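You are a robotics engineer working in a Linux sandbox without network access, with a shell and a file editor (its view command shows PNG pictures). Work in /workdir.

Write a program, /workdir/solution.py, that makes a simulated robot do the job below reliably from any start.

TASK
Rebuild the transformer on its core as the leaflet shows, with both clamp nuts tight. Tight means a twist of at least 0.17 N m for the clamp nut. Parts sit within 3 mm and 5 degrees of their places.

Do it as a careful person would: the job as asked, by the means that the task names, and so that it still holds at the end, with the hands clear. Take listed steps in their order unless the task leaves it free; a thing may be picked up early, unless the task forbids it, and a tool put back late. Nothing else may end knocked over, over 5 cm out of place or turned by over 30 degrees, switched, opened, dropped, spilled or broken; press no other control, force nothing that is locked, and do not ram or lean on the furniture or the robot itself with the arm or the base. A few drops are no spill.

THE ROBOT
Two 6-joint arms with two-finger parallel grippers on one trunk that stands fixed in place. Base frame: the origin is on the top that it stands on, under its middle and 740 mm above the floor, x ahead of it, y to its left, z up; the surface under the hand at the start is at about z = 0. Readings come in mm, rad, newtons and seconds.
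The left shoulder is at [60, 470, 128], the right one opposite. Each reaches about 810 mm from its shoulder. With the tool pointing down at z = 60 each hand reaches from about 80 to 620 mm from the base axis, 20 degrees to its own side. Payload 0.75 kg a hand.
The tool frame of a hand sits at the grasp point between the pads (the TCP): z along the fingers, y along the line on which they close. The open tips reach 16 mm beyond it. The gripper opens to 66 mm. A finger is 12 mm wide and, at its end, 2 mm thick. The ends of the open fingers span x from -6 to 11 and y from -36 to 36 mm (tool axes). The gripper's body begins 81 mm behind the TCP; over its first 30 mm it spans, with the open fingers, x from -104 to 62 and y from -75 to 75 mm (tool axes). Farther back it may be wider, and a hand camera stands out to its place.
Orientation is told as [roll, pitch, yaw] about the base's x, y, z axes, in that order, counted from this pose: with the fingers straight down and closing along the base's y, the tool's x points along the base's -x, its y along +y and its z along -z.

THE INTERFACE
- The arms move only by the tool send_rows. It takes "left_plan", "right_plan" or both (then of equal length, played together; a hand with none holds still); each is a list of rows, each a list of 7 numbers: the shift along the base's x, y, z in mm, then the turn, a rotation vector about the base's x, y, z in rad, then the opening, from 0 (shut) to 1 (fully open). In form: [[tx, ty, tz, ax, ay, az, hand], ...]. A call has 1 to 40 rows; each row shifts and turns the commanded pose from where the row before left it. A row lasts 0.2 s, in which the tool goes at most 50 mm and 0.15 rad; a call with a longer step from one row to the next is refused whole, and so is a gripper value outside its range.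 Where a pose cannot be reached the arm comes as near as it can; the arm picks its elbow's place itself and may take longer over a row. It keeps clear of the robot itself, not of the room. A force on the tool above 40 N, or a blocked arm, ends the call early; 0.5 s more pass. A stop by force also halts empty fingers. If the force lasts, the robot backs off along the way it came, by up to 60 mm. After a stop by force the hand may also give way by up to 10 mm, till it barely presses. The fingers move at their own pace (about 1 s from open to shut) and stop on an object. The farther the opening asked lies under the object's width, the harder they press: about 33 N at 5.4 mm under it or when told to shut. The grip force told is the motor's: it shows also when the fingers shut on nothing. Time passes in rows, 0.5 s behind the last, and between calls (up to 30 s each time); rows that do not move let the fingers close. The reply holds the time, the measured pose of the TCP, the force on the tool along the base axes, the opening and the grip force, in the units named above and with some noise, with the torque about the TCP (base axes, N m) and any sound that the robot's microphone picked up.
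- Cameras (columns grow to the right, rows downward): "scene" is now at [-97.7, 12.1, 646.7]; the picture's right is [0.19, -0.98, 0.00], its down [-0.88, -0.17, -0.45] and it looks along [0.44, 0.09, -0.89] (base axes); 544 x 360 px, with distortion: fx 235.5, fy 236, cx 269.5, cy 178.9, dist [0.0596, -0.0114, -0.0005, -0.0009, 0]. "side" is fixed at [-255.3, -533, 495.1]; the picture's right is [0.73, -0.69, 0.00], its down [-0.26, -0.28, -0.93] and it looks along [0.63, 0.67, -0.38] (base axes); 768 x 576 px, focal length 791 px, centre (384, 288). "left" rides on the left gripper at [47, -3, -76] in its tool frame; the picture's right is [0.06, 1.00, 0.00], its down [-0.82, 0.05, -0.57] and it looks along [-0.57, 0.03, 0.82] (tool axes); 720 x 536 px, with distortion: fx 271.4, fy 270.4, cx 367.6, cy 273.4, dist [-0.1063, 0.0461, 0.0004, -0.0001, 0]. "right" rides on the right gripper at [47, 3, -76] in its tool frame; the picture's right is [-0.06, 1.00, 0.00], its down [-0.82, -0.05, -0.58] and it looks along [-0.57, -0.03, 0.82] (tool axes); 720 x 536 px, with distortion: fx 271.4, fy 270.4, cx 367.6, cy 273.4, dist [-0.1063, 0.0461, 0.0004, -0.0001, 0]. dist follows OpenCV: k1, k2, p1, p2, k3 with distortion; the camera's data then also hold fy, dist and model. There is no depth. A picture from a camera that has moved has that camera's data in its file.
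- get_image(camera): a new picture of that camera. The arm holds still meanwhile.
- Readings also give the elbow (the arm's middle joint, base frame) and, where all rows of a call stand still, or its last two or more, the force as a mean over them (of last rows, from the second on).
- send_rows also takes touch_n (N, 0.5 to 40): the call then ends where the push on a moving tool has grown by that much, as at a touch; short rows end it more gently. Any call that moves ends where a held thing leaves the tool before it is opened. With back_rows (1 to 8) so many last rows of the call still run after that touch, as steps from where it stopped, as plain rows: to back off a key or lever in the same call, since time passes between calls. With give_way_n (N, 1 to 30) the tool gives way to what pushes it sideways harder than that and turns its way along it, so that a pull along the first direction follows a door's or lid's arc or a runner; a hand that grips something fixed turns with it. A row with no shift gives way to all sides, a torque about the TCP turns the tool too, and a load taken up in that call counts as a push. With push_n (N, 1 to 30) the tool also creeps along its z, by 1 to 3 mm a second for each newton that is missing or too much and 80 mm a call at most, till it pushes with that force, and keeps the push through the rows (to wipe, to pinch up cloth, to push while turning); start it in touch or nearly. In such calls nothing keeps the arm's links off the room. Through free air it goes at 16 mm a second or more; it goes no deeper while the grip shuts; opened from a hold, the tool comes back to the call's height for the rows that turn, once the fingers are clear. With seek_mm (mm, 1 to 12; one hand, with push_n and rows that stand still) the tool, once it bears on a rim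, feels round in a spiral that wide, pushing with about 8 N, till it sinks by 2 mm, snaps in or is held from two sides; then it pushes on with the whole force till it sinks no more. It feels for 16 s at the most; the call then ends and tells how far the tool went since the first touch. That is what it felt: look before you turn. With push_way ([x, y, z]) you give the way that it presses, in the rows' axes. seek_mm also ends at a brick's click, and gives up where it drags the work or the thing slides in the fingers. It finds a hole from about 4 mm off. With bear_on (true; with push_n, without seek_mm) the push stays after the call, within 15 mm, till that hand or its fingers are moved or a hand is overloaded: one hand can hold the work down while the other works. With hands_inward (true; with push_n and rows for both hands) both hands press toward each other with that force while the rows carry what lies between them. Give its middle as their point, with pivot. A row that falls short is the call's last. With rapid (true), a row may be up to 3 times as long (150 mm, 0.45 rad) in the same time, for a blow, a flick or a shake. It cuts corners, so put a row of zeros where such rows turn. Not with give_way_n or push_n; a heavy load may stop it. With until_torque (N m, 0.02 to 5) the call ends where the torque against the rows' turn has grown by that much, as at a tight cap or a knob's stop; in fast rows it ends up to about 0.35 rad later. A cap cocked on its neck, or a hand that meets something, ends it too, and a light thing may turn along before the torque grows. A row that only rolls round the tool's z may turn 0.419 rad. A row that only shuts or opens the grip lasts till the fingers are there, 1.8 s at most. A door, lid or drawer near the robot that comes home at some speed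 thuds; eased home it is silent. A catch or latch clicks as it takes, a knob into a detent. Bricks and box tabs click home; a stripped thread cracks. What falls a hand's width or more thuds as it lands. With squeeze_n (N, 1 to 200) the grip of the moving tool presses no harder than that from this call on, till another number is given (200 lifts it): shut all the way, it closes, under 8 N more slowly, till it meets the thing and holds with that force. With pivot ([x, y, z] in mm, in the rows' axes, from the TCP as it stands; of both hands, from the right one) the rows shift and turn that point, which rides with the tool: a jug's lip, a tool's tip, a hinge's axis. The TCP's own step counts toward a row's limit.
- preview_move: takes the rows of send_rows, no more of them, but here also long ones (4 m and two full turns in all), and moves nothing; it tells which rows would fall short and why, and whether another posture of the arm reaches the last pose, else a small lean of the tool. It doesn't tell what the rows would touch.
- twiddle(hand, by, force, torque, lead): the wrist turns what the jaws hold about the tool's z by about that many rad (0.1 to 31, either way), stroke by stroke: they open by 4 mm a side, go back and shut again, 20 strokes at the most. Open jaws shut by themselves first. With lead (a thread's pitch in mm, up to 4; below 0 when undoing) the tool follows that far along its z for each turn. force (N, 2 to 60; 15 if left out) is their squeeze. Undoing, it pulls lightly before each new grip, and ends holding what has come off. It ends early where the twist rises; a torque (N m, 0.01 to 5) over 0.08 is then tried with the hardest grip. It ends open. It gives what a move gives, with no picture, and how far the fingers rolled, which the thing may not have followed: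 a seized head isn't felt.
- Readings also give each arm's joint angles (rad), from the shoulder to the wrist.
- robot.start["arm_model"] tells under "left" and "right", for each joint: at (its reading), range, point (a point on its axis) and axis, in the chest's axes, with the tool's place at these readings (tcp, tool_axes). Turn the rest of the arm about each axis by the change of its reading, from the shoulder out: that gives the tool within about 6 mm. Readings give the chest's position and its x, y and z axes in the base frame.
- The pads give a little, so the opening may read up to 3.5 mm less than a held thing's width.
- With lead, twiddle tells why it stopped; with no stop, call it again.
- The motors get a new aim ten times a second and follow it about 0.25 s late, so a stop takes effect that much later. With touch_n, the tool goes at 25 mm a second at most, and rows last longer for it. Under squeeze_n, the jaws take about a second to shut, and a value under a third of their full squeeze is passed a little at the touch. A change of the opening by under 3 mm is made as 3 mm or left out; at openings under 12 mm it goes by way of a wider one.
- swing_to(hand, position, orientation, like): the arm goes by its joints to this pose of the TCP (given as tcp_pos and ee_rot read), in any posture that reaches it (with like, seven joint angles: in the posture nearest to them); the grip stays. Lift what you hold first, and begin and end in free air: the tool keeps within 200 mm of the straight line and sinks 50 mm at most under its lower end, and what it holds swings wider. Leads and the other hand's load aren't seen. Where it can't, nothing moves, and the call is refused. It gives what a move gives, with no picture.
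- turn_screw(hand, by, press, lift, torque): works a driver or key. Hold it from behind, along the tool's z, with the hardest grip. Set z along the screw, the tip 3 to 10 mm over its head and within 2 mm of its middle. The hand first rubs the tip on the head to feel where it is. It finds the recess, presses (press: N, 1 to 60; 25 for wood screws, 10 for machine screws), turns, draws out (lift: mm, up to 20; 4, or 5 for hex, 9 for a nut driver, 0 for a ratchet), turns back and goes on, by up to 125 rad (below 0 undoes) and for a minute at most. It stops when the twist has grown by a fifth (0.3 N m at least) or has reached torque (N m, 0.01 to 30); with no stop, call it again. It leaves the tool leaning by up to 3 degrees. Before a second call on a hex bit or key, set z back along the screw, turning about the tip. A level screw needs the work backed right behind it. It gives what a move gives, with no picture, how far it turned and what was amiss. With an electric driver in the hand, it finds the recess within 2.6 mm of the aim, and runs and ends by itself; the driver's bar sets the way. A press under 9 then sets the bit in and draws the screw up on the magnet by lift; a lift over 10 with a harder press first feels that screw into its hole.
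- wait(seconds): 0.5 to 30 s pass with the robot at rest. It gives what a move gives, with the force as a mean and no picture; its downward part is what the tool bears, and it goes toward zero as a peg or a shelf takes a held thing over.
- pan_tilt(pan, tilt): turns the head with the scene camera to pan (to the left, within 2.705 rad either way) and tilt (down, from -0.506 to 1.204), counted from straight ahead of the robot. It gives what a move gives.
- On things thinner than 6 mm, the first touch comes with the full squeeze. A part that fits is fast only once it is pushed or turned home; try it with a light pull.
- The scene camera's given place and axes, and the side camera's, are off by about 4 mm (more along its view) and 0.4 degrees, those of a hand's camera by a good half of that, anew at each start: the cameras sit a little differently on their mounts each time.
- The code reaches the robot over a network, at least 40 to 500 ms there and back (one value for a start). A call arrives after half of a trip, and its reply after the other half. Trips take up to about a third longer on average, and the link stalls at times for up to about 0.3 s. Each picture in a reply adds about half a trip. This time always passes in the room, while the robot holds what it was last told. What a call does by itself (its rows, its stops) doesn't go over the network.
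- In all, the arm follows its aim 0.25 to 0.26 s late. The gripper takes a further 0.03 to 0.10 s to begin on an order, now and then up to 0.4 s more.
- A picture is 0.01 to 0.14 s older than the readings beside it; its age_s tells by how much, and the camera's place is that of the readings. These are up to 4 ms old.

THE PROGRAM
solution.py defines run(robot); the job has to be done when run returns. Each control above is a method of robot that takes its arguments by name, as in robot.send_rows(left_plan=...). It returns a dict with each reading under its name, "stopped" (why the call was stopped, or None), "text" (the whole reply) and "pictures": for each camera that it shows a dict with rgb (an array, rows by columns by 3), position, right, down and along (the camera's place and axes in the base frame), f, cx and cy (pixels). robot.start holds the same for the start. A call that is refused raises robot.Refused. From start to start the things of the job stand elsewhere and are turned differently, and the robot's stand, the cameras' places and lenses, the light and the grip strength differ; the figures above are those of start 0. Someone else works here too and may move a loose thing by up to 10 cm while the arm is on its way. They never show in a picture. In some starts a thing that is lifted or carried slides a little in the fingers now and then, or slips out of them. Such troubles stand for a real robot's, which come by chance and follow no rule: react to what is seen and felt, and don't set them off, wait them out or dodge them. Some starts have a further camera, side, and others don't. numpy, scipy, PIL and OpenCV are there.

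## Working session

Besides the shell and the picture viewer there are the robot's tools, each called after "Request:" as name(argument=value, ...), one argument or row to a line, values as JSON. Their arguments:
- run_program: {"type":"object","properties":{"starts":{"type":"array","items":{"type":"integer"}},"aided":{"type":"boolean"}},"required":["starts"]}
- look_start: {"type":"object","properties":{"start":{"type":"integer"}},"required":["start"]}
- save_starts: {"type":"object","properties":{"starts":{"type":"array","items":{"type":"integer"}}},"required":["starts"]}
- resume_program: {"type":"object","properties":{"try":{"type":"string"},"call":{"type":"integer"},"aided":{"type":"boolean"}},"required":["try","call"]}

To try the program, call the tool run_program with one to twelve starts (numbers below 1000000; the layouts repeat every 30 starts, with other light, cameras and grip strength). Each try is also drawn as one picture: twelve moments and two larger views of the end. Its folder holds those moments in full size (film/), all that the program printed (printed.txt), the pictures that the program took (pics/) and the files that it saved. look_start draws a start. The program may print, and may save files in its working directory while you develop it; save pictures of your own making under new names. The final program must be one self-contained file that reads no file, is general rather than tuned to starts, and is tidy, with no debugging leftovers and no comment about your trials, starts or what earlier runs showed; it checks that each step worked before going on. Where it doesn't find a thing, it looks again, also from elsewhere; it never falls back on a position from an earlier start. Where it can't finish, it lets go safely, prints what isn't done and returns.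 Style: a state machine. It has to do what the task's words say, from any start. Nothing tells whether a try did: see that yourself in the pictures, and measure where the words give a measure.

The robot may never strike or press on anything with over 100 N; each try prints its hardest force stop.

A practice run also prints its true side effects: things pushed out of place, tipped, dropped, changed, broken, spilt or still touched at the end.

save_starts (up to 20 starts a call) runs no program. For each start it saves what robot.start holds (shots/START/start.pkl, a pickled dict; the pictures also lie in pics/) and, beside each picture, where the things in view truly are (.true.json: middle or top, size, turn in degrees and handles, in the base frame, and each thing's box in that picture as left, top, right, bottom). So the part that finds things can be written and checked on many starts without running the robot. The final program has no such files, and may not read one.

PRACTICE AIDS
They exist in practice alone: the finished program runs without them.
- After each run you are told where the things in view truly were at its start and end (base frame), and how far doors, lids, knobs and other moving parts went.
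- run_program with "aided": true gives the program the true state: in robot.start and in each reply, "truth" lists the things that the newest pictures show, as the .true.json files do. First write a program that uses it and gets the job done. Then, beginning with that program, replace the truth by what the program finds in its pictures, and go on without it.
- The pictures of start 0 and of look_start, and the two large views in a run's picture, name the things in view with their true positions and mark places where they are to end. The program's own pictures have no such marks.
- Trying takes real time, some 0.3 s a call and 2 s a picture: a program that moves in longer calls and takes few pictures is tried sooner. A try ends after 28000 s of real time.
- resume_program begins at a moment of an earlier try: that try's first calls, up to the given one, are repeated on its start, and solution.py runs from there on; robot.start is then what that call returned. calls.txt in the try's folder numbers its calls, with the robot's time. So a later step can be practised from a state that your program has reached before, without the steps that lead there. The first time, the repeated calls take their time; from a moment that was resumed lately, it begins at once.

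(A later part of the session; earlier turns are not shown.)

View /workdir/view/m1.png

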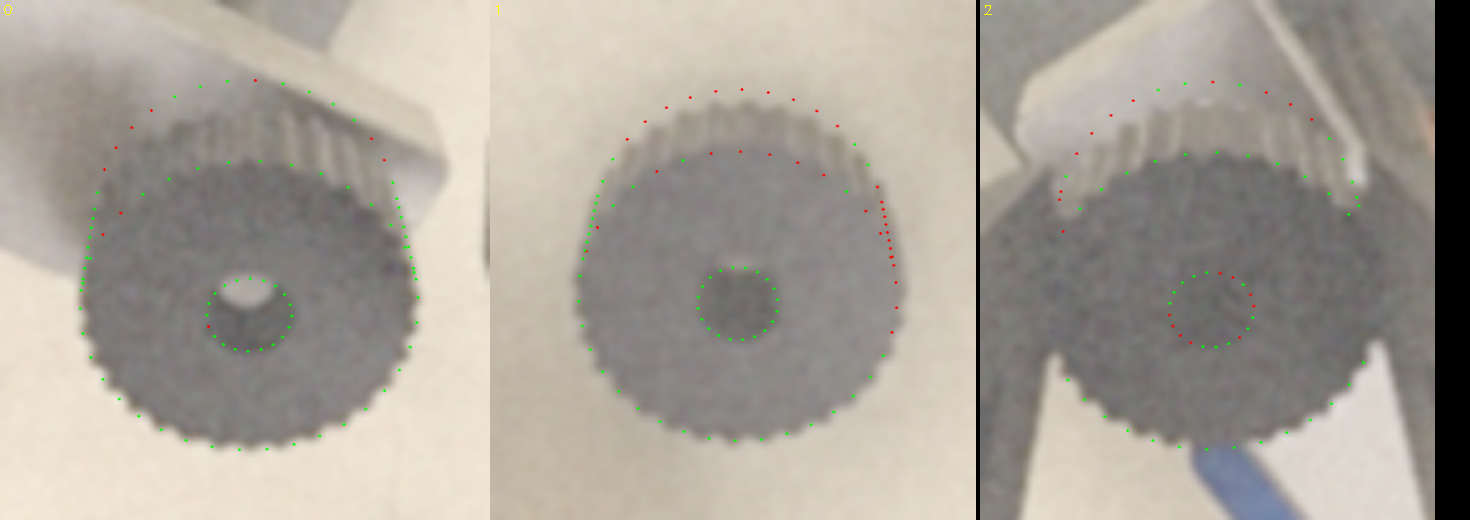

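```bash
cd /workdir && ls && wc -l src/*.py && cat src/a_geometry.py src/b_shapes.py src/c_fit.py
```

```text
pics
runs
shots
solution.py
src
start0
tools
view
  101 src/a_geometry.py
  189 src/b_shapes.py
  208 src/c_fit.py
  121 src/c_zfind.py
   63 src/d_chain.py
  252 src/e_arm.py
  128 src/f_world.py
  167 src/g_plan.py
  391 src/h_job.py
 1620 total
import math
from collections import namedtuple
from enum import Enum, auto
from functools import cached_property, lru_cache

import cv2
import numpy as np
from scipy.spatial import ConvexHull, cKDTree
from scipy.spatial.transform import Rotation

UP = np.array([0.0, 0.0, 1.0])
DOWN = np.diag([-1.0, 1.0, -1.0])          # tool axes with the fingers straight down
rad, norm = math.radians, np.linalg.norm


# ---------------------------------------------------------------- geometry

def rotation(vector):
    return cv2.Rodrigues(np.asarray(vector, float))[0]


def rotvec(matrix):
    return Rotation.from_matrix(matrix[:3, :3]).as_rotvec()


def pose(place=(0, 0, 0), axes=None):
    T = np.eye(4)
    T[:3, 3] = place
    if axes is not None:
        T[:3, :3] = axes
    return T


def flat_pose(x, y, yaw, z=0.0):
    return pose((x, y, z), rotation((0, 0, yaw)))


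def tool_pose(place, yaw, lean=(0, 0)):
    """A pose with the fingers down, turned by yaw and then leaned by a level rotation vector."""
    return pose(place, rotation((*lean, 0)) @ rotation((0, 0, yaw)) @ DOWN)


def inverse(T):
    return pose(-T[:3, :3].T @ T[:3, 3], T[:3, :3].T)


def apply(T, points):
    return np.asarray(points, float) @ T[:3, :3].T + T[:3, 3]


def shifted(T, shift):
    return pose(T[:3, 3] + shift, T[:3, :3])


def at_height(T, z):
    return pose((*T[:2, 3], z), T[:3, :3])


def yaw_of(T):
    return math.atan2(T[1, 0], T[0, 0])


def lean_of(T):
    """Angle between a frame's z axis and the vertical line."""
    return math.acos(min(1.0, abs(T[2, 2])))


def wrap(angle, period=2 * math.pi):
    return (angle + period / 2) % period - period / 2


def unit(v):
    return v / np.maximum(norm(v, axis=-1, keepdims=True), 1e-9)


def difference(goal, now):
    """Shift and rotation vector that take one pose to the other."""
    return np.r_[goal[:3, 3] - now[:3, 3], rotvec(goal[:3, :3] @ now[:3, :3].T)]


def stepped(T, step):
    return pose(T[:3, 3] + step[:3], rotation(step[3:]) @ T[:3, :3])


def screw(twist):
    """The rigid motion of a twist (velocity of the origin, angular velocity)."""
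    v, w = twist[:3], twist[3:]
    angle = max(norm(w), 1e-6)
    wv = np.cross(w, v)
    return pose(v + wv * (1 - math.cos(angle)) / angle ** 2
                + np.cross(w, wv) * (angle - math.sin(angle)) / angle ** 3, rotation(w))


def freedoms(frame, sigmas):
    """Twists along and about a frame's axes, each scaled by its standard deviation (mm, degrees)."""
    axes, origin = frame[:3, :3].T, frame[:3, 3]
    shifts = [np.r_[a, 0, 0, 0] * s for a, s in zip(axes, sigmas[:3]) if s]
    turns = [np.r_[np.cross(origin, a), a] * rad(s) for a, s in zip(axes, sigmas[3:]) if s]
    return np.array(shifts + turns)


# ---------------------------------------------------------------- models of the parts

TABLE, FINGER, PLATE, IRON, STEEL, COPPER, TAPE, BLACK = range(8)
DARK = np.array([0, 1, 1, 1, 0, 0, 0, 1])            # materials that are always darker than the table
REDNESS = np.array([0, 0, 0, 0, 0, 1, -1, 0])        # materials that stand out by being red or blue


def rectangle(x0, x1, y0, y1):
    return [(x0, y0), (x1, y0), (x1, y1), (x0, y1)]


def circle(x, y, r, n=24):
    return [(x + r * math.cos(a), y + r * math.sin(a)) for a in np.arange(n) * 2 * math.pi / n]


class Shape:
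    """A rigid body made of convex solids, with sample points along its edges."""

    def __init__(self, spacing=2.0):
        self.spacing = spacing
        self.solids = []                    # (planes, material, corner points)
        self.edges = np.zeros((0, 13))      # point, tangent, two face normals, 1 for a mark on a face

    def hull(self, points, material):
        planes = np.unique(ConvexHull(points).equations.round(5), axis=0)
        self.solids.append((planes, material, np.asarray(points, float)))
        return self

    def line(self, a, b, n1, n2, mark=0):
        a, b = np.asarray(a, float), np.asarray(b, float)
        count = max(1, int(norm(b - a) / self.spacing + 0.4321))
        rows = [np.r_[a + (b - a) * (i + 0.5) / count, unit(b - a), n1, n2, mark] for i in range(count)]
        self.edges = np.vstack([self.edges, rows])

    def prism(self, outline, z0, z1, material, edges=True):
        """An upright prism over a counter-clockwise outline."""
        corners = np.c_[outline, np.zeros(len(outline))]
        self.hull(np.vstack([corners + z0 * UP, corners + z1 * UP]), material)
        following = np.roll(corners, -1, axis=0)
        sides = unit(np.cross(following - corners, UP))
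        for i in range(len(corners) if edges else 0):
            self.line(corners[i] + z1 * UP, following[i] + z1 * UP, sides[i], UP)
            self.line(corners[i] + z0 * UP, following[i] + z0 * UP, sides[i], -UP)
            self.line(corners[i] + z0 * UP, corners[i] + z1 * UP, sides[i], sides[i - 1])
        return self

    def hole(self, x, y, z, r):
        """The rim of a round hole in a top face."""
        rim = np.c_[circle(x, y, r, 20), np.full(20, z)]
        for a, b in zip(rim, np.roll(rim, -1, axis=0)):
            self.line(a, b, UP, UP, mark=1)
        return self

    def corners(self):
        return np.vstack([points for _, _, points in self.solids])

    @cached_property
    def cloud(self):
        """Points all over the surface."""
        clouds = [self.corners(), self.edges[::2, :3]]
        for planes, _, corners in self.solids:
            low, high = corners.min(0), corners.max(0)
            step = 2 * self.spacing + 1
            axes = [np.linspace(a, b, int((b - a) / step) + 2) for a, b in zip(low, high)]
            points = np.stack(np.meshgrid(*axes), -1).reshape(-1, 3)
            heights = points @ planes[:, :3].T + planes[:, 3]
            height, face = heights.max(1), planes[heights.argmax(1), :3]
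            keep = (height < 0.01) & (height > -step / 1.5) & (face[:, 2] > -0.9)
            clouds.append((points - height[:, None] * face)[keep])
        return np.vstack(clouds)

    def clearance(self, T, cloud):
        """The distance, up to 40 mm, from this shape at a pose to the nearest point of a cloud."""
        local = apply(inverse(T), cloud[abs(cloud[:, :2] - T[:2, 3]).max(1) < 220])
        gaps = [40.0]
        for planes, _, corners in self.solids:
            near = local[((local > corners.min(0) - 40) & (local < corners.max(0) + 40)).all(1)]
            gaps.append((near @ planes[:, :3].T + planes[:, 3]).max(1).min(initial=40))
        return min(gaps)


def cast(bodies, origin, rays):
    """Distance, material and face normal that each ray meets first among posed shapes."""
    depth = np.full(len(rays), np.inf)
    material = np.full(len(rays), TABLE)
    normal = np.zeros((len(rays), 3))
    for shape, T in bodies:
        start, ways = apply(inverse(T), origin), rays @ T[:3, :3]
        for planes, kind, _ in shape.solids:
            slope = ways @ planes[:, :3].T
            reach = -(planes[:, :3] @ start + planes[:, 3]) / np.where(slope == 0, 1e-12, slope)
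            entries = np.where(slope < 0, reach, -np.inf)
            entry, leave = entries.max(1), np.where(slope < 0, np.inf, reach).min(1)
            hit = np.flatnonzero((entry < leave) & (entry > 0) & (entry < depth))
            depth[hit], material[hit] = entry[hit], kind
            normal[hit] = planes[entries[hit].argmax(1), :3] @ T[:3, :3].T
    return depth, material, normal


def finger_shape(opening):
    """Both fingers in the tool frame."""
    blade = [(7, 0, 17), (-4, 0, 17), (7, 2, 17), (-4, 2, 17),
             (23, 6, -45), (-28, 7, -50), (21, 23, -43), (-26, 23, -50)]
    root = [(x, y, z) for x, z in ((27, -46), (29, -54), (16, -64), (0, -81), (-31, -81), (-31, -52), (18, -42))
            for y in (6, 29)]
    shape = Shape()
    for side in (1, -1):
        for points in (blade, root):
            shape.hull((np.array(points, float) + (0, opening / 2, 0)) * (1, side, 1), FINGER)
    return shape


@lru_cache(maxsize=None)
def hand_shape(opening):
    """The fingers, their rail, the wrist and the brackets of the cameras."""
    shape = finger_shape(opening)
    for outline, z0, z1 in ((rectangle(-34, 34, -72, 72), -115, -75), (rectangle(-42, 36, -36, 36), -225, -110),
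                            (rectangle(30, 64, -18, 18), -100, -64), (rectangle(-106, -30, -26, 26), -150, -96)):
        shape.prism(outline, z0, z1, FINGER, edges=False)
    return shape


def finger_edges():
    """Those edges of the wide open fingers that stand out in the hand's camera."""
    shape = Shape(1.5)
    for side in (1, -1):
        corners = np.array([(6.15, 33.38, 17.73), (-2.23, 33.38, 17.73), (6.15, 41.21, 17.73),
                            (-28, 40.82, -50), (20, 56, -38), (20, 40.82, -38)]) * (1, side, 1)
        near, far, outer, far_root, outer_root, _ = corners
        shape.hull(corners, BLACK)
        facing = (0.7, 0, -0.7)
        for a, b, share in ((far, far_root, 0.7), (outer, outer_root, 0.55), (near, far, 1)):
            shape.line(a, a + share * (b - a), facing, facing, mark=1)
    return shape


def core_shape():
    shape = Shape().prism(rectangle(-88, 88, -42, 42), 0, 6, PLATE).prism(rectangle(-48, 48, -16, 16), 6, 22, IRON)
    for x0, x1 in ((-48, -32), (-16, 16), (32, 48)):
        shape.prism(rectangle(x0, x1, -16, 16), 22, LEG_TOP, IRON)
    for x in (-STUD_X, STUD_X):
        shape.prism(circle(x, 0, 2.9), 6, STUD_TOP - 1.2, STEEL)
        shape.prism(circle(x, 0, 1.9), STUD_TOP - 1.2, STUD_TOP, STEEL)
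    return shape


def winding_shape(material):
    corner = [(25 + 6 * math.cos(a), 23 + 6 * math.sin(a)) for a in np.linspace(0, math.pi / 2, 5)]
    end = [(17, -29), *((x, -y) for x, y in corner[::-1]), *corner, (17, 29)]
    shape = Shape()
    for side in (1, -1):
        shape.prism(side * np.array(end), 0, 19, material)
        shape.prism(side * np.array(rectangle(-17, 17, 17, 29)), 0, 19, material)
    return shape


def block_shape(length, width, height, material):
    outline = rectangle(-length / 2, length / 2, -width / 2, width / 2)
    return Shape(1.5).prism(outline, 0, height, material)


def leaflet_shape():
    """The leaflet on its stand; the origin is in the middle of its lower edge, x points behind it."""
    return Shape(4).hull([(x, y, z) for x, z in ((0, 0), (135, 265), (192, 0)) for y in (-210, 210)], STEEL)


def stand_shape(shoulders):
    """The feet of the arms and the head's pole."""
    shape = Shape(4).prism(circle(0, 0, 52, 12), 0, 80, FINGER, edges=False)
    shape.hull([(*p, z) for x, z in ((0, 80), (-107, 420)) for p in circle(x, 0, 26, 8)], FINGER)
    for x, y, _ in shoulders:
        shape.prism(circle(x, y, 122, 12), 0, 25, FINGER, edges=False)
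        shape.prism(circle(x, y, 85, 12), 25, 140, FINGER, edges=False)
    return shape


LEG_TOP, STUD_X, STUD_TOP = 70, 68, 106
SHAPES = {
    "leaflet": leaflet_shape(),
    "core": core_shape(),
    "bare winding": winding_shape(COPPER),
    "taped winding": winding_shape(TAPE),
    "shunt": block_shape(14, 40, 9, IRON),
    "yoke": block_shape(96, 32, 16, IRON),
    "clamp bar": block_shape(160, 24, 10, STEEL).hole(-STUD_X, 0, 9.5, 4).hole(STUD_X, 0, 9.5, 4),
    "nut": Shape(1.5).prism(circle(0, 0, 11.8, 36), 0, 14, BLACK).hole(0, 0, 14, 3),
}


# ---------------------------------------------------------------- fitting models to pictures

CHANNELS = np.array([[1 / 3, 1 / 3, 1 / 3], [1, 0, -1]])      # brightness and redness, from log colours
PIXEL_ORIGIN = -0.5                                           # the lens data count from a pixel's corner
EDGE_TRUST = 0.1                                              # neighbouring edge points err alike


class View:
    """A picture with its lens model; camera is its pose in the base frame."""

    def __init__(self, picture):
        self.rgb = cv2.GaussianBlur(np.asarray(picture["rgb"], np.float32), (0, 0), 0.6)
        self.focal = np.array([picture["f"], picture.get("fy", picture["f"])])
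        self.centre = np.array([picture["cx"], picture["cy"]]) + PIXEL_ORIGIN
        self.dist = np.array(picture.get("dist", np.zeros(5)), float)
        u, _, v = np.linalg.svd(np.array([picture["right"], picture["down"], picture["along"]]).T)
        self.camera = pose(picture["position"], u @ v)
        self.size = np.array(self.rgb.shape[1::-1])
        self.distances = None

    def distort(self, xy):
        k1, k2, p1, p2, k3 = self.dist
        x, y = xy[..., 0], xy[..., 1]
        r2 = np.minimum(x * x + y * y, 4.0)
        g = 1 + r2 * (k1 + r2 * (k2 + r2 * k3))
        return np.stack([x * g + 2 * p1 * x * y + p2 * (r2 + 2 * x * x),
                         y * g + p1 * (r2 + 2 * y * y) + 2 * p2 * x * y], -1)

    def project(self, points):
        local = apply(inverse(self.camera), points)
        return self.distort(local[..., :2] / np.maximum(local[..., 2:], 1.0)) * self.focal + self.centre

    def rays(self, pixels):
        seen = (np.asarray(pixels, float) - self.centre) / self.focal
        xy = seen.copy()
        for _ in range(12):
            xy += 0.9 * (seen - self.distort(xy))
        return unit(np.concatenate([xy, np.ones_like(xy[..., :1])], -1)) @ self.camera[:3, :3].T

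    def inside(self, pixels, margin=4):
        return ((pixels > margin) & (pixels < self.size - 1 - margin)).all(-1)

    def colours(self, pixels):
        """Colours at a two-dimensional array of pixel places."""
        return cv2.remap(self.rgb, pixels.astype(np.float32), None, cv2.INTER_LINEAR,
                         borderMode=cv2.BORDER_REPLICATE)


class Outline:
    """The edges of a posed shape that a view should show, given the other bodies round it."""

    def __init__(self, view, shape, T, others=()):
        eye = view.camera[:3, 3]
        edges = shape.edges
        sight = edges[:, :3] - apply(inverse(T), eye)
        front1, front2 = ((edges[:, k:k + 3] * sight).sum(1) < 0 for k in (6, 9))
        mark = edges[:, 12] > 0
        rounded = ((edges[:, 6:9] * edges[:, 9:12]).sum(1) > 0.8) & ~mark
        edges = edges[np.where(rounded, front1 != front2, front1 | front2)]
        points = apply(T, edges[:, :3])
        pixels = view.project(points)
        along = view.project(points + 0.5 * edges[:, 3:6] @ T[:3, :3].T) - pixels
        scale = view.focal[0] / norm(points - eye, axis=1)
        keep = view.inside(pixels) & (norm(along, axis=1) > 0.1 * scale)
        spread = 2 * shape.spacing * norm(along[keep], axis=1)
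        edges, points, pixels, along = edges[keep], points[keep], pixels[keep], unit(along[keep])
        across = np.c_[-along[:, 1], along[:, 0]]
        bodies = [(shape, T), *others]
        distance = norm(points - eye, axis=1)
        keep = cast(bodies, eye, unit(points - eye))[0] > distance - 1.5
        (d1, m1, n1), (d2, m2, n2) = (cast(bodies, eye, view.rays(pixels + s * across)) for s in (-0.8, 0.8))
        far1, far2 = np.minimum(d1, 1e4), np.minimum(d2, 1e4)
        keep &= (m1 != m2) | ((n1 * n2).sum(1) < 0.7) | (abs(far1 - far2) > 8) | (edges[:, 12] > 0)
        keep &= (np.minimum(d1, d2) > distance - 8) & (m1 != FINGER) & (m2 != FINGER)
        self.local, self.pixels = edges[keep, :3], pixels[keep]
        self.along, self.across = along[keep], across[keep]
        self.sides = np.c_[m1, m2][keep]
        self.mark = edges[keep, 12] > 0
        # sign tells which way the brightness (channel 0) or the redness (channel 1) must step, if known.
        before, after = self.sides.T
        self.channel = (REDNESS[before] != REDNESS[after]).astype(int)
        brightening = DARK[before] * (after == TABLE) - DARK[after] * (before == TABLE)
        self.sign = np.where(self.channel, np.sign(REDNESS[after] - REDNESS[before]), brightening)
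        # Crowded points count less, and so do lower edges, which contact shadows blur.
        self.worth = np.minimum(1, spread[keep] / 2) * np.where(edges[keep, 11] < 0, 0.4, 1)

    def __len__(self):
        return len(self.local)

    def find(self, view, span, count=4):
        """Offsets and strengths of the best steps in colour across each edge point."""
        offsets = np.arange(-span - 1, span + 1.1, 0.5)
        line = self.pixels[:, None] + offsets[:, None] * self.across[:, None]
        profile = sum(view.colours(line + s * self.along[:, None]) for s in (-1.5, 0, 1.5)) / 3
        step = profile[:, 2:] - profile[:, :-2]
        size = norm(step, axis=2)
        logs = np.log(profile + 15) @ CHANNELS.T
        way = np.take_along_axis(logs[:, 2:] - logs[:, :-2], self.channel[:, None, None], 2)[..., 0]
        way *= self.sign[:, None]
        before, middle, after = size[:, :-2], size[:, 1:-1], size[:, 2:]
        peaks = np.where((middle > before) & (middle >= after), middle, 0)
        place = offsets[2:-2] + 0.25 * (before - after) / np.minimum(before - 2 * middle + after, -1e-6)
        contrast = peaks / (norm(profile[:, 2:-2], axis=2) + 30)
        contrast = np.where(self.sign[:, None] != 0, np.maximum(way[:, 1:-1], 0) * (peaks > 0), contrast)
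        best = np.argsort(-contrast, axis=1)[:, :count]
        contrast = np.take_along_axis(contrast, best, 1)
        typical = np.where(self.sign != 0, 0.08, 0.03)[:, None]
        strength = contrast ** 2 / (contrast ** 2 + typical ** 2)
        return np.take_along_axis(place, best, 1), strength


class Fit:
    """A shape's pose fitted to a view. The pose moves by the twists in free, each with a unit prior."""

    def __init__(self, view, shape, T, free, others=(), attached=(), start=None, spans=(8, 4, 2.5)):
        self.amounts = np.zeros(len(free)) if start is None else np.array(start, float)
        self.score, self.count = 0.0, 0
        self.information = np.eye(len(free))
        for span in spans:
            self.pose = screw(self.amounts @ free) @ T
            self.outline = Outline(view, shape, self.pose, [*others, *((s, self.pose @ P) for s, P in attached)])
            if len(self.outline) < 12:
                self.score = 0.0
                return
            self.settle(view, free, span)
        self.pose = screw(self.amounts @ free) @ T

    def settle(self, view, free, span):
        """Match edge points softly to the steps found, tightening the match as the pose converges."""
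        outline = self.outline
        place, strength = outline.find(view, span)
        points = apply(self.pose, outline.local)
        moved = points + 1e-2 * (free[:, None, :3] + np.cross(free[:, None, 3:], points))
        J = ((view.project(moved) - outline.pixels) * outline.across).sum(2).T / 1e-2
        change = np.zeros(len(free))
        for sigma in np.geomspace(span / 2, max(0.6, span / 6), 8):
            error = place - (J @ change)[:, None]
            weight = strength * np.exp(-0.5 * (error / sigma) ** 2)
            weight *= outline.worth[:, None] / (weight.sum(1, keepdims=True) + 0.15)
            trust = EDGE_TRUST / sigma ** 2
            self.information = trust * (J.T * weight.sum(1)) @ J + np.eye(len(free))
            change += np.linalg.solve(self.information,
                                      trust * J.T @ (weight * error).sum(1) - self.amounts - change)
        self.amounts = self.amounts + change
        error = place - (J @ change)[:, None]
        self.support = (strength * np.exp(-0.5 * (error / 0.8) ** 2)).max(1)
        self.score, self.count = float(np.average(self.support, weights=outline.worth)), outline.worth.sum()
        self.weight, self.error = weight, error


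def edge_distances(view):
    """For each channel and 16 directions, each pixel's distance to the nearest step up in that direction."""
    logs = np.log(cv2.GaussianBlur(view.rgb, (0, 0), 0.9) + 15) @ CHANNELS.T.astype(np.float32)
    maps = []
    for image, threshold in zip(cv2.split(logs), (130, 250)):
        dx, dy = (np.int16(cv2.Sobel(image, cv2.CV_32F, *d) * 1000) for d in ((1, 0), (0, 1)))
        edges = cv2.Canny(dx, dy, threshold / 2, threshold, L2gradient=True) > 0
        angle = np.arctan2(dy, dx)
        maps.append([cv2.distanceTransform(np.uint8(~(edges & (abs(wrap(angle - k * math.pi / 8)) < 0.33))),
                                           cv2.DIST_L2, 3) for k in range(16)])
    return np.array(maps)


def search(view, shape, T, free, others=(), attached=(), tries=3):
    """The best Fit over the whole prior: a swarm of poses is annealed, and its best few are refined."""
    outline = Outline(view, shape, T, [*others, *((s, T @ P) for s, P in attached)])
    if len(outline) < 12:
        return Fit(view, shape, T, free, others, attached)
    if view.distances is None:
        view.distances = edge_distances(view)
    random = np.random.default_rng(len(outline))
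    weight = np.where(outline.sign != 0, 1.0, 0.3) * outline.worth
    chosen = random.choice(len(outline), min(len(outline), 140), replace=False, p=weight / weight.sum())
    points, sign, channel = apply(T, outline.local[chosen]), outline.sign[chosen], outline.channel[chosen]
    ahead = view.rays(outline.pixels[chosen] + outline.along[chosen])
    ahead = view.camera[:3, 3] + ahead * norm(points - view.camera[:3, 3], axis=1, keepdims=True)

    def rate(swarm, blur):
        twists = swarm @ free
        v, w = twists[:, :3], twists[:, 3:]
        turn = Rotation.from_rotvec(w).as_matrix().transpose(0, 2, 1)
        shift = (v + np.cross(w, v) / 2 + np.cross(w, np.cross(w, v)) / 6)[:, None]
        pixels = view.project(points @ turn + shift)
        along = view.project(ahead @ turn + shift) - pixels
        way = np.rint(np.arctan2(along[..., 0], -along[..., 1]) * 8 / math.pi).astype(int)
        u, r = np.clip(np.rint(pixels), 0, view.size - 1).astype(int).transpose(2, 0, 1)
        distance = np.minimum(np.where(sign >= 0, view.distances[channel, way % 16, r, u], 99),
                              np.where(sign <= 0, view.distances[channel, (way + 8) % 16, r, u], 99))
        match = np.where(view.inside(pixels), 1 / (1 + (distance / blur) ** 2), 0.25)
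        return np.average(match, 1, weight[chosen]) - 0.003 * (swarm ** 2).sum(1)

    moved = points + 1e-2 * (free[:, None, :3] + np.cross(free[:, None, 3:], points))
    J = (view.project(moved) - view.project(points)).reshape(len(free), -1) / 1e-2
    metric = J @ J.T / len(points)
    swarm = random.normal(size=(3000, len(free))) * 1.2
    swarm[0] = 0
    for blur in (6, 4, 3, 2, 1.5):
        parents = swarm[np.argsort(-rate(swarm, blur))[:40]]
        spread = np.linalg.cholesky(np.linalg.inv(metric / (0.5 * blur) ** 2 + 4 * np.eye(len(free))))
        swarm = np.vstack([parents, np.repeat(parents, 15, 0) + random.normal(size=(600, len(free))) @ spread.T])
    starts = []
    for a in swarm[np.argsort(-rate(swarm, 1.5))[:200]]:
        if len(starts) < tries and all((a - b) @ metric @ (a - b) > 9 for b in starts):
            starts.append(a)
    fits = [Fit(view, shape, T, free, others, attached, a, spans=(5, 3, 2.5)) for a in starts]
    return max(fits, key=lambda fit: fit.score - 0.002 * fit.amounts @ fit.amounts)
```

```bash
cd /workdir && cat src/c_zfind.py src/d_chain.py src/e_arm.py
```

```text
# ---------------------------------------------------------------- finding things on the table

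CELL = 2.5
GRID = np.stack(np.meshgrid(np.arange(-30, 720, CELL), np.arange(-480, 480, CELL)), -1)
HEIGHTS = {"core": 6, "bare winding": 19, "taped winding": 19, "yoke": 16, "clamp bar": 10, "shunt": 9, "nut": 14}


def fill_hull(image, points):
    cv2.fillConvexPoly(image, cv2.convexHull(np.int32(np.rint(points * 16))), 1, shift=4)


class Survey:
    """What a view shows of the table, redrawn from straight above at any height."""

    def __init__(self, view, bodies):
        self.view, self.bodies = view, list(bodies)
        self.layers = {}
        logs, seen = self.layer(0), self.seen(0)
        self.table = np.median(logs[seen], axis=0) if seen.any() else np.zeros(2)
        level = np.uint8(np.clip(np.where(seen, logs[..., 0], self.table[0]) * 40, 0, 255))
        self.brightness = cv2.GaussianBlur(cv2.medianBlur(level, 101) / 40, (0, 0), 3)

    def pixels(self, z):
        return self.view.project(np.dstack([GRID, np.full(GRID.shape[:2], z)]))

    def layer(self, z):
        if z not in self.layers:
            pixels = self.pixels(z)
            self.layers[z] = np.log(self.view.colours(pixels) + 8) @ CHANNELS.T, self.view.inside(pixels)
        return self.layers[z][0]

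    def seen(self, z):
        """Where the layer at this height is in the picture and not hidden by a known body."""
        eye = self.view.camera[:3, 3]
        hidden = np.zeros(GRID.shape[:2], np.uint8)
        for shape, T in self.bodies:
            for _, _, corners in shape.solids:
                sight = apply(T, corners) - eye
                shadow = eye + sight * (z - eye[2]) / np.minimum(sight[:, 2:], -10)
                fill_hull(hidden, (shadow[:, :2] - GRID[0, 0]) / CELL)
        return self.layers[z][1] & (cv2.dilate(hidden, np.ones((5, 5))) == 0)

    def evidence(self, kind):
        """How much each cell looks like this kind's footprint, both at its foot and at its top."""
        maps = []
        for z in (0, HEIGHTS[kind]):
            logs = self.layer(z)
            darker, redder = self.brightness - logs[..., 0], logs[..., 1] - self.table[1]
            maps.append({"bare winding": redder - 0.15, "taped winding": -redder - 0.3,
                         "clamp bar": np.minimum(np.hypot(darker, 1.5 * redder), 0.3),
                         "core": np.minimum(darker, 0.45) - 0.15}.get(kind, darker))
        seen = np.float32(self.seen(0) & self.seen(HEIGHTS[kind]))
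        return np.float32(np.maximum(np.minimum(*maps), 0)) * seen, seen

    def match(self, kind):
        """For each cell, the best correlation with the footprint over all turns, and that turn."""
        evidence, seen = self.evidence(kind)
        half = int(norm(SHAPES[kind].corners()[:, :2], axis=1).max() / CELL) + 6
        yaws = np.linspace(0, math.pi, 1 if kind == "nut" else max(16, half), endpoint=False)
        scores = []
        for yaw in yaws:
            fine = np.zeros((4 * (2 * half + 1),) * 2, np.float32)
            for _, _, corners in SHAPES[kind].solids:
                fill_hull(fine, (apply(flat_pose(0, 0, yaw), corners)[:, :2] / CELL + half) * 4 + 1.5)
            footprint = cv2.resize(fine, None, fx=0.25, fy=0.25, interpolation=cv2.INTER_AREA)
            window = np.float32(cv2.GaussianBlur(footprint, (0, 0), 2) > 0.03)
            footprint = cv2.GaussianBlur(footprint, (0, 0), 0.8) * window
            total = lambda image, kernel: cv2.filter2D(image, -1, kernel, borderType=cv2.BORDER_CONSTANT)
            count = total(seen, window) + 1
            e, f = total(evidence, window) / count, total(seen, footprint) / count
            ee, ff = total(evidence ** 2, window) / count, total(seen, footprint ** 2) / count
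            correlation = (total(evidence, footprint) / count - e * f) / np.sqrt(
                (abs(ee - e * e) + 0.03 ** 2) * (abs(ff - f * f) + 0.002))
            scores.append(correlation * np.sqrt(abs(f) * count / footprint.sum()))
        return np.max(scores, 0), yaws[np.argmax(scores, 0)]

    def find(self, kinds):
        """Places (kind, x, y, yaw, score) for the listed kinds: the large ones first, each hiding its cells."""
        found = []
        for group in (("bare winding", "taped winding"), ("core",), ("yoke", "clamp bar"), ("shunt", "nut")):
            wanted = [kind for kind in kinds if kind in group]
            matches = {kind: self.match(kind) for kind in set(wanted)}
            while wanted:
                kind = max(wanted, key=lambda k: matches[k][0].max())
                wanted.remove(kind)
                score, yaw = matches[kind]
                cell = np.unravel_index(score.argmax(), score.shape)
                if score[cell] < 0.6:
                    continue
                found.append((kind, *GRID[cell], yaw[cell], score[cell]))
                T = flat_pose(*found[-1][1:4])
                self.bodies.append((SHAPES[kind], T))
                size = abs(SHAPES[kind].corners()[:, :2]).max(0) + 12
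                taken = (abs((GRID - T[:2, 3]) @ T[:2, :2]) < size).all(-1)
                for score, _ in matches.values():
                    score[taken] = 0
        return found


def find_leaflet(view):
    """The leaflet's pose: along its edges the paper is less red than what lies round it."""
    redness = np.log(view.rgb + 8) @ CHANNELS[1]
    paper = np.clip(np.median(redness) - redness, -0.05, 0.12)
    edge = [(y, 0, 0, 1) for y in np.linspace(-195, 195, 20)]
    edge += [(side * 210, h, -side, 0) for side in (1, -1) for h in np.linspace(20, 170, 10)]
    edge = np.array(edge)
    best = np.array([520.0, 0, 0])
    for step, counts in ((16, (15, 20, 4)), (6, (3, 3, 3)), (3, (2, 2, 2))):
        axes = [np.arange(-n, n + 1) * s for n, s in zip(counts, (step, step, step / 200))]
        places = best + np.stack(np.meshgrid(*axes), -1).reshape(-1, 3)
        turn, scores = np.exp(1j * places[:, 2:]), 0
        for inward in (1, -1):
            y, h = (edge[:, :2] + inward * (step + 3) * edge[:, 2:]).T
            level = (0.454 * h + 1j * y) * turn + places[:, :1] + 1j * places[:, 1:2]
            pixels = view.project(np.dstack([level.real, level.imag, 0.891 * h + 0 * level.real]))
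            u, r = np.clip(np.rint(pixels), 0, view.size - 1).astype(int).transpose(2, 0, 1)
            scores = scores + inward * paper[r, u].mean(1)
        best = places[scores.argmax()]
    return flat_pose(*best)


# ---------------------------------------------------------------- the arms

def turn_between(axis, u, v):
    """The angle about an axis that takes the direction u to v."""
    return math.atan2(axis @ np.cross(u, v), u @ v - (axis @ u) * (axis @ v))


class Chain:
    """Forward and inverse kinematics of one six-joint arm with a spherical wrist."""

    def __init__(self, model, chest):
        real = [i for i, axis in enumerate(model["axis"]) if any(axis)]
        self.at, self.range = np.array(model["at"])[real], np.array(model["range"])[real]
        self.axes = unit(np.array(model["axis"])[real])
        self.points = np.array(model["point"])[real] + chest
        u, _, v = np.linalg.svd(np.array(model["tool_axes"]).T)
        self.tool = pose(np.array(model["tcp"]) + chest, u @ v)
        self.shoulder = self.points[1]

    def links(self, q):
        """The rigid motion of each link from the model's posture."""
        moves = [np.eye(4)]
        for axis, point, angle in zip(self.axes, self.points, q - self.at):
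            R = rotation(axis * angle)
            moves.append(moves[-1] @ pose(point - R @ point, R))
        return moves[1:]

    def forward(self, q):
        return self.links(q)[-1] @ self.tool

    def twists(self, q):
        """Each joint's twist in the base frame."""
        moves = self.links(q)
        axes = np.array([T[:3, :3] @ a for T, a in zip(moves, self.axes)])
        points = np.array([apply(T, p) for T, p in zip(moves, self.points)])
        return np.c_[np.cross(points, axes), axes]

    def jacobian(self, q):
        """How the joints shift the TCP and turn the tool."""
        twists = self.twists(q)
        return np.c_[twists[:, :3] + np.cross(twists[:, 3:], self.forward(q)[:3, 3]), twists[:, 3:]].T

    def wrist(self, T):
        return apply(T @ inverse(self.tool), self.points[4])

    def solve(self, T):
        """Joint angles for a tool pose, elbow up; the arm is left stretched for a pose out of reach."""
        a, (_, shoulder, elbow, _, wrist, _) = self.axes, self.points
        upper, fore, goal = elbow - shoulder, wrist - elbow, self.wrist(T) - shoulder
        t0 = turn_between(a[0], upper + fore, goal)
        bend = turn_between(a[2], upper, fore)
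        cosine = (goal @ goal - upper @ upper - fore @ fore) / (2 * norm(upper) * norm(fore))
        t2 = math.copysign(math.acos(np.clip(cosine, -1, 1)), bend) - bend
        t1 = turn_between(a[1], upper + rotation(a[2] * t2) @ fore, rotation(-a[0] * t0) @ goal)
        arm = rotation(a[0] * t0) @ rotation(a[1] * t1) @ rotation(a[2] * t2)
        rest = arm.T @ T[:3, :3] @ self.tool[:3, :3].T
        bend = turn_between(a[4], a[3], a[5])
        t4 = math.copysign(math.acos(np.clip(a[3] @ rest @ a[5], -1, 1)), bend) - bend
        t3 = turn_between(a[3], rotation(a[4] * t4) @ a[5], rest @ a[5])
        t5 = turn_between(a[5], a[4], (rotation(a[3] * t3) @ rotation(a[4] * t4)).T @ rest @ a[4])
        return wrap(self.at + (t0, t1, t2, t3, t4, t5))


class Trouble(Exception):
    """A step didn't work."""


class Belief:
    """A Kalman filter over the arms' calibration errors and the places of the things on the table."""

    def __init__(self):
        self.mean, self.covariance = np.zeros(0), np.zeros((0, 0))

    def add(self, values, sigmas):
        index = np.arange(len(values)) + len(self.mean)
        self.mean = np.pad(self.mean, (0, len(values)))
        self.covariance = np.pad(self.covariance, (0, len(values)))
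        self.reset(index, values, sigmas)
        return index

    def reset(self, index, values, sigmas):
        self.mean[index] = values
        self.covariance[index] = self.covariance[:, index] = 0
        self.covariance[index, index] = np.square(sigmas)

    def derive(self, index, values, sigmas, source, slopes):
        """Start variables afresh whose errors also follow, by these slopes, those of the source variables."""
        self.reset(index, values, sigmas)
        shared = slopes @ self.covariance[source]
        self.covariance[index] += shared
        self.covariance[:, index] += shared.T
        self.covariance[np.ix_(index, index)] += shared[:, source] @ slopes.T

    def spread(self, index, twists, noise):
        """Six twists that span what the given variables and the noise leave open."""
        S = twists.T @ self.covariance[np.ix_(index, index)] @ twists + noise.T @ noise
        return np.linalg.cholesky(S).T

    def update(self, index, twists, free, fit):
        """Take in a Fit that was made along the twists of spread."""
        gain = self.covariance[:, index] @ twists @ np.linalg.inv(free)
        change = gain @ fit.amounts
        self.mean += change
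        self.covariance -= gain @ (np.eye(6) - np.linalg.inv(fit.information)) @ gain.T
        self.covariance += np.diag((0.03 * change) ** 2)


JOINT_ERRORS = np.array([25, 12, 20, 45, 35, 30]) / 1000
MOUNT_ERRORS = (2.2, 2.2, 3.0, 0.25, 0.25, 0.25)
PICTURE_NOISE = (0.4, 0.4, 0.4, 0.12, 0.12, 0.12)
READING_WEIGHTS = 1 / np.array([0.08] * 3 + [0.0006] * 9)
ROW_TURN = 0.13
TRIM_LIMIT = np.array([20, 50, 60, 25, 45, 40]) / 1000
EASY_STRETCH, FULL_STRETCH = 555, 597       # from the shoulder to the wrist
FINE_JOINTS = [0, 1, 4]                     # waist, shoulder and wrist pitch


class Arm:
    """One arm with its camera. Poses are true ones: the calibration errors are taken out."""

    def __init__(self, robot, side, belief):
        start = robot.start
        self.robot, self.side, self.belief = robot, side, belief
        self.chain = Chain(start["arm_model"][side], np.array(start["chest position"]))
        self.index = belief.add(np.zeros(12), [*JOINT_ERRORS, *np.ones(6)])
        self.way = np.zeros(6)              # the way each joint last turned, against its friction
        self.grip = 1.0
        self.width = None                   # of the thing that it holds
        self.calibrated = False
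        self.read(start)
        self.aim = pose(self.chain.forward(self.q + self.lag(self.q))[:3, 3], DOWN)
        self.given_mount = inverse(self.chain.forward(self.q)) @ View(start["pictures"][side]).camera

    def read(self, reply):
        """Blend the coarse joint angles with the finer reading of the tool's pose."""
        get = lambda name: np.array(reply[f"{self.side}_{name}"], float)
        q = np.delete(get("joint angles"), 2)
        told = pose(get("tcp_pos"), Rotation.from_euler("xyz", get("ee_rot")).as_matrix() @ DOWN)
        rows = np.vstack([self.chain.jacobian(q), np.eye(6)]) * READING_WEIGHTS[:, None]
        error = np.r_[difference(told, self.chain.forward(q)), np.zeros(6)] * READING_WEIGHTS
        self.q = q + np.linalg.lstsq(rows, error, rcond=None)[0]
        self.opening, self.reply = float(get("opening")), reply
        self.push, self.twist = get("force")[2], -get("wrist_torque") @ told[:3, 2]

    @property
    def offsets(self):
        return self.belief.mean[self.index[:6]]

    @property
    def tool(self):
        return self.chain.forward(self.q + self.offsets)

    @property
    def mount(self):
        return self.given_mount @ screw(self.belief.mean[self.index[6:]] @ freedoms(np.eye(4), MOUNT_ERRORS))

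    @property
    def camera(self):
        return self.tool @ self.mount

    def joints_for(self, T):
        return self.chain.solve(T) - self.offsets

    @property
    def camera_twists(self):
        """How each calibration error moves the camera."""
        return np.vstack([self.chain.twists(self.q + self.offsets), freedoms(self.camera, MOUNT_ERRORS)])

    def stretch(self, T):
        return norm(self.chain.wrist(T) - self.chain.shoulder)

    def strain(self, T):
        """Zero for an easy pose, one at the end of the arm's reach, infinite if it can't be taken."""
        stretch = self.stretch(T)
        if stretch > FULL_STRETCH:
            return math.inf
        q = self.joints_for(T)
        if (q < self.chain.range[:, 0] + 0.15).any() or (q > self.chain.range[:, 1] - 0.15).any():
            return math.inf
        return (max(0, stretch - EASY_STRETCH) / (FULL_STRETCH - EASY_STRETCH)) ** 2 + 0.01 * q[5] ** 2

    def within_reach(self, T):
        """The pose, leaned outward about the TCP as far as the length of the arm asks for."""
        axis = unit(np.cross(T[:3, 3] - self.chain.shoulder, UP))
        while self.stretch(T) > FULL_STRETCH and lean_of(T) < 1.2:
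            T = pose(T[:3, 3], rotation(0.02 * axis) @ T[:3, :3])
        return T

    def view(self):
        view = View(self.robot.get_image(camera=self.side)["pictures"][self.side])
        view.camera = self.camera
        return view

    def lag(self, q):
        """How far each joint's aim has to lead it, against gravity and friction."""
        reach = norm((self.chain.wrist(self.chain.forward(q)) - self.chain.shoulder)[:2])
        sag = np.array([0, 3.3 - reach / 26, -3 - reach / 37, 0, 0, 0])
        friction = np.array([1.5, reach / 40, 6, 1.5, 2.5, 1.5])
        return (sag + self.way * friction) / 1000

    def send(self, rows, **options):
        """Run rows. Gives True if the stop that the options ask for ended them."""
        for k in range(0, len(rows), 40):
            plan = [[*map(float, row), self.grip] for row in rows[k:k + 40]]
            self.read(self.robot.send_rows(**{f"{self.side}_plan": plan}, **options))
            stopped = self.reply["stopped"] or ""
            if stopped or "out of reach" in self.reply["text"]:
                self.way[:] = 0
                self.aim = self.chain.forward(self.q + self.lag(self.q))
            if self.width and ("left the tool" in stopped or self.opening < self.width - 4.5):
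                raise Trouble("the part slipped out of the fingers")
            if "grew" in stopped:
                return True
            if stopped:
                raise Trouble(f"the {self.side} hand met something")
        return False

    def follow(self, path, **options):
        """Go through joint postures, taking up each joint's play where it turns back."""
        trim = np.clip(self.chain.solve(self.aim) - self.q - self.lag(self.q), -TRIM_LIMIT, TRIM_LIMIT)
        rows = []
        for last, q in zip([self.q, *path], path):
            self.way = np.where(abs(q - last) > 0.001, np.sign(q - last), self.way)
            aim = self.chain.forward(q + self.lag(q) + trim)
            step = difference(aim, self.aim)
            count = math.ceil(max(norm(step[:3]) / 49, norm(step[3:]) / 0.149, 1))
            rows += [step / count] * count
            self.aim = aim
        return self.send(rows + [np.zeros(6)], **options)

    def line(self, start, goal, pace):
        """Poses along a straight line; the wrist rolls within its range."""
        ends = []
        for T in (start, goal):
            lean = np.cross(-UP, T[:3, 2])
            lean = unit(lean) * math.asin(min(1.0, norm(lean)))
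            yaw = yaw_of(rotation(-lean) @ T[:3, :3] @ DOWN)
            x, y, _ = self.chain.wrist(T) - self.chain.shoulder
            ends.append(np.r_[T[:3, 3], lean[:2], math.atan2(y, x) + wrap(yaw - math.atan2(y, x))])
        a, b = ends
        count = math.ceil(max(norm(b[:3] - a[:3]) / pace, norm(b[3:] - a[3:]) / ROW_TURN, 1))
        return [self.within_reach(tool_pose(p[:3], p[5], p[3:5])) for p in np.linspace(a, b, count + 1)[1:]]

    def path(self, goals, pace=30):
        """Poses from here through the goals, with a halt at each corner."""
        poses = []
        for start, goal in zip([self.tool, *goals], goals):
            poses += poses[-1:] + self.line(start, goal, pace)
        return poses

    def move(self, *goals, pace=30, **options):
        return self.follow([self.joints_for(T) for T in self.path(goals, pace)], **options)

    def relax(self):
        """Stop pressing on anything."""
        self.way[:] = 0
        aim = self.chain.forward(self.q + self.lag(self.q))
        step, self.aim = difference(aim, self.aim), aim
        count = math.ceil(max(norm(step[:3]) / 20, norm(step[3:]) / 0.1, 1))
        self.send([step / count] * count + [np.zeros(6)])

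    @property
    def rolled(self):
        """The angle of the wrist's last joint, counted about the tool's z."""
        return self.q[5] * np.sign(self.chain.axes[5] @ self.chain.tool[:3, 2])

    def roll(self, angle, pace=0.4, **options):
        count = math.ceil(abs(angle) / pace)
        step = np.r_[0, 0, 0, self.aim[:3, 2] * angle / count]
        self.aim = stepped(self.aim, step * count)
        return self.send([step] * count + [np.zeros(6)] * 2, **options)

    def nudge(self, goal, point, tolerance, tries=14):
        """Bring a point in the tool's frame to its goal, with one joint for each direction."""
        for attempt in range(tries):
            here = apply(self.tool, point)
            twists = self.chain.twists(self.q + self.offsets)[FINE_JOINTS]
            J = (twists[:, :3] + np.cross(twists[:, 3:], here)).T
            turns = np.linalg.solve(J, apply(goal, point) - here)
            across, down, outward = turns * norm(J, axis=0)
            slack = tolerance * (1 + attempt / tries)
            wanted = np.array([abs(across) > slack, abs(down) > 1.2, abs(outward) > slack])
            if not wanted.any():
                return True
            q = self.q.copy()
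            q[FINE_JOINTS] += turns * wanted * (0.8, 0.6, 0.8)
            self.follow([q])
        return False

    def dip(self, depth):
        """Lower the tool by the shoulder alone, which leaves it in line; gives how far it sank."""
        before = self.tool[2, 3]
        step = np.eye(6)[1] * depth / norm((self.tool[:3, 3] - self.chain.shoulder)[:2])
        self.follow([self.q + step * share for share in (0.5, 1)])
        return before - self.tool[2, 3]

    def sink(self, remaining):
        """Lower the hand in small steps till nothing remains or it rests on something."""
        backlog = 0.0
        while remaining() > 0 and backlog < (4 if self.push > 5 else 8):
            backlog = max(0.0, backlog + 2.2 - 1.15 * self.dip(2.2))

    def open(self, width):
        self.grip, self.width = width / 66, None
        self.send([np.zeros(6)] * 2)

    def close(self, width):
        """Shut the fingers on a thing of this width."""
        self.grip = 0.0
        self.send([np.zeros(6)] * 2)
        if not -3.5 < self.opening - width < 2:
            raise Trouble(f"the fingers shut to {self.opening:.1f} mm, not to {width} mm")
        self.width = width
```

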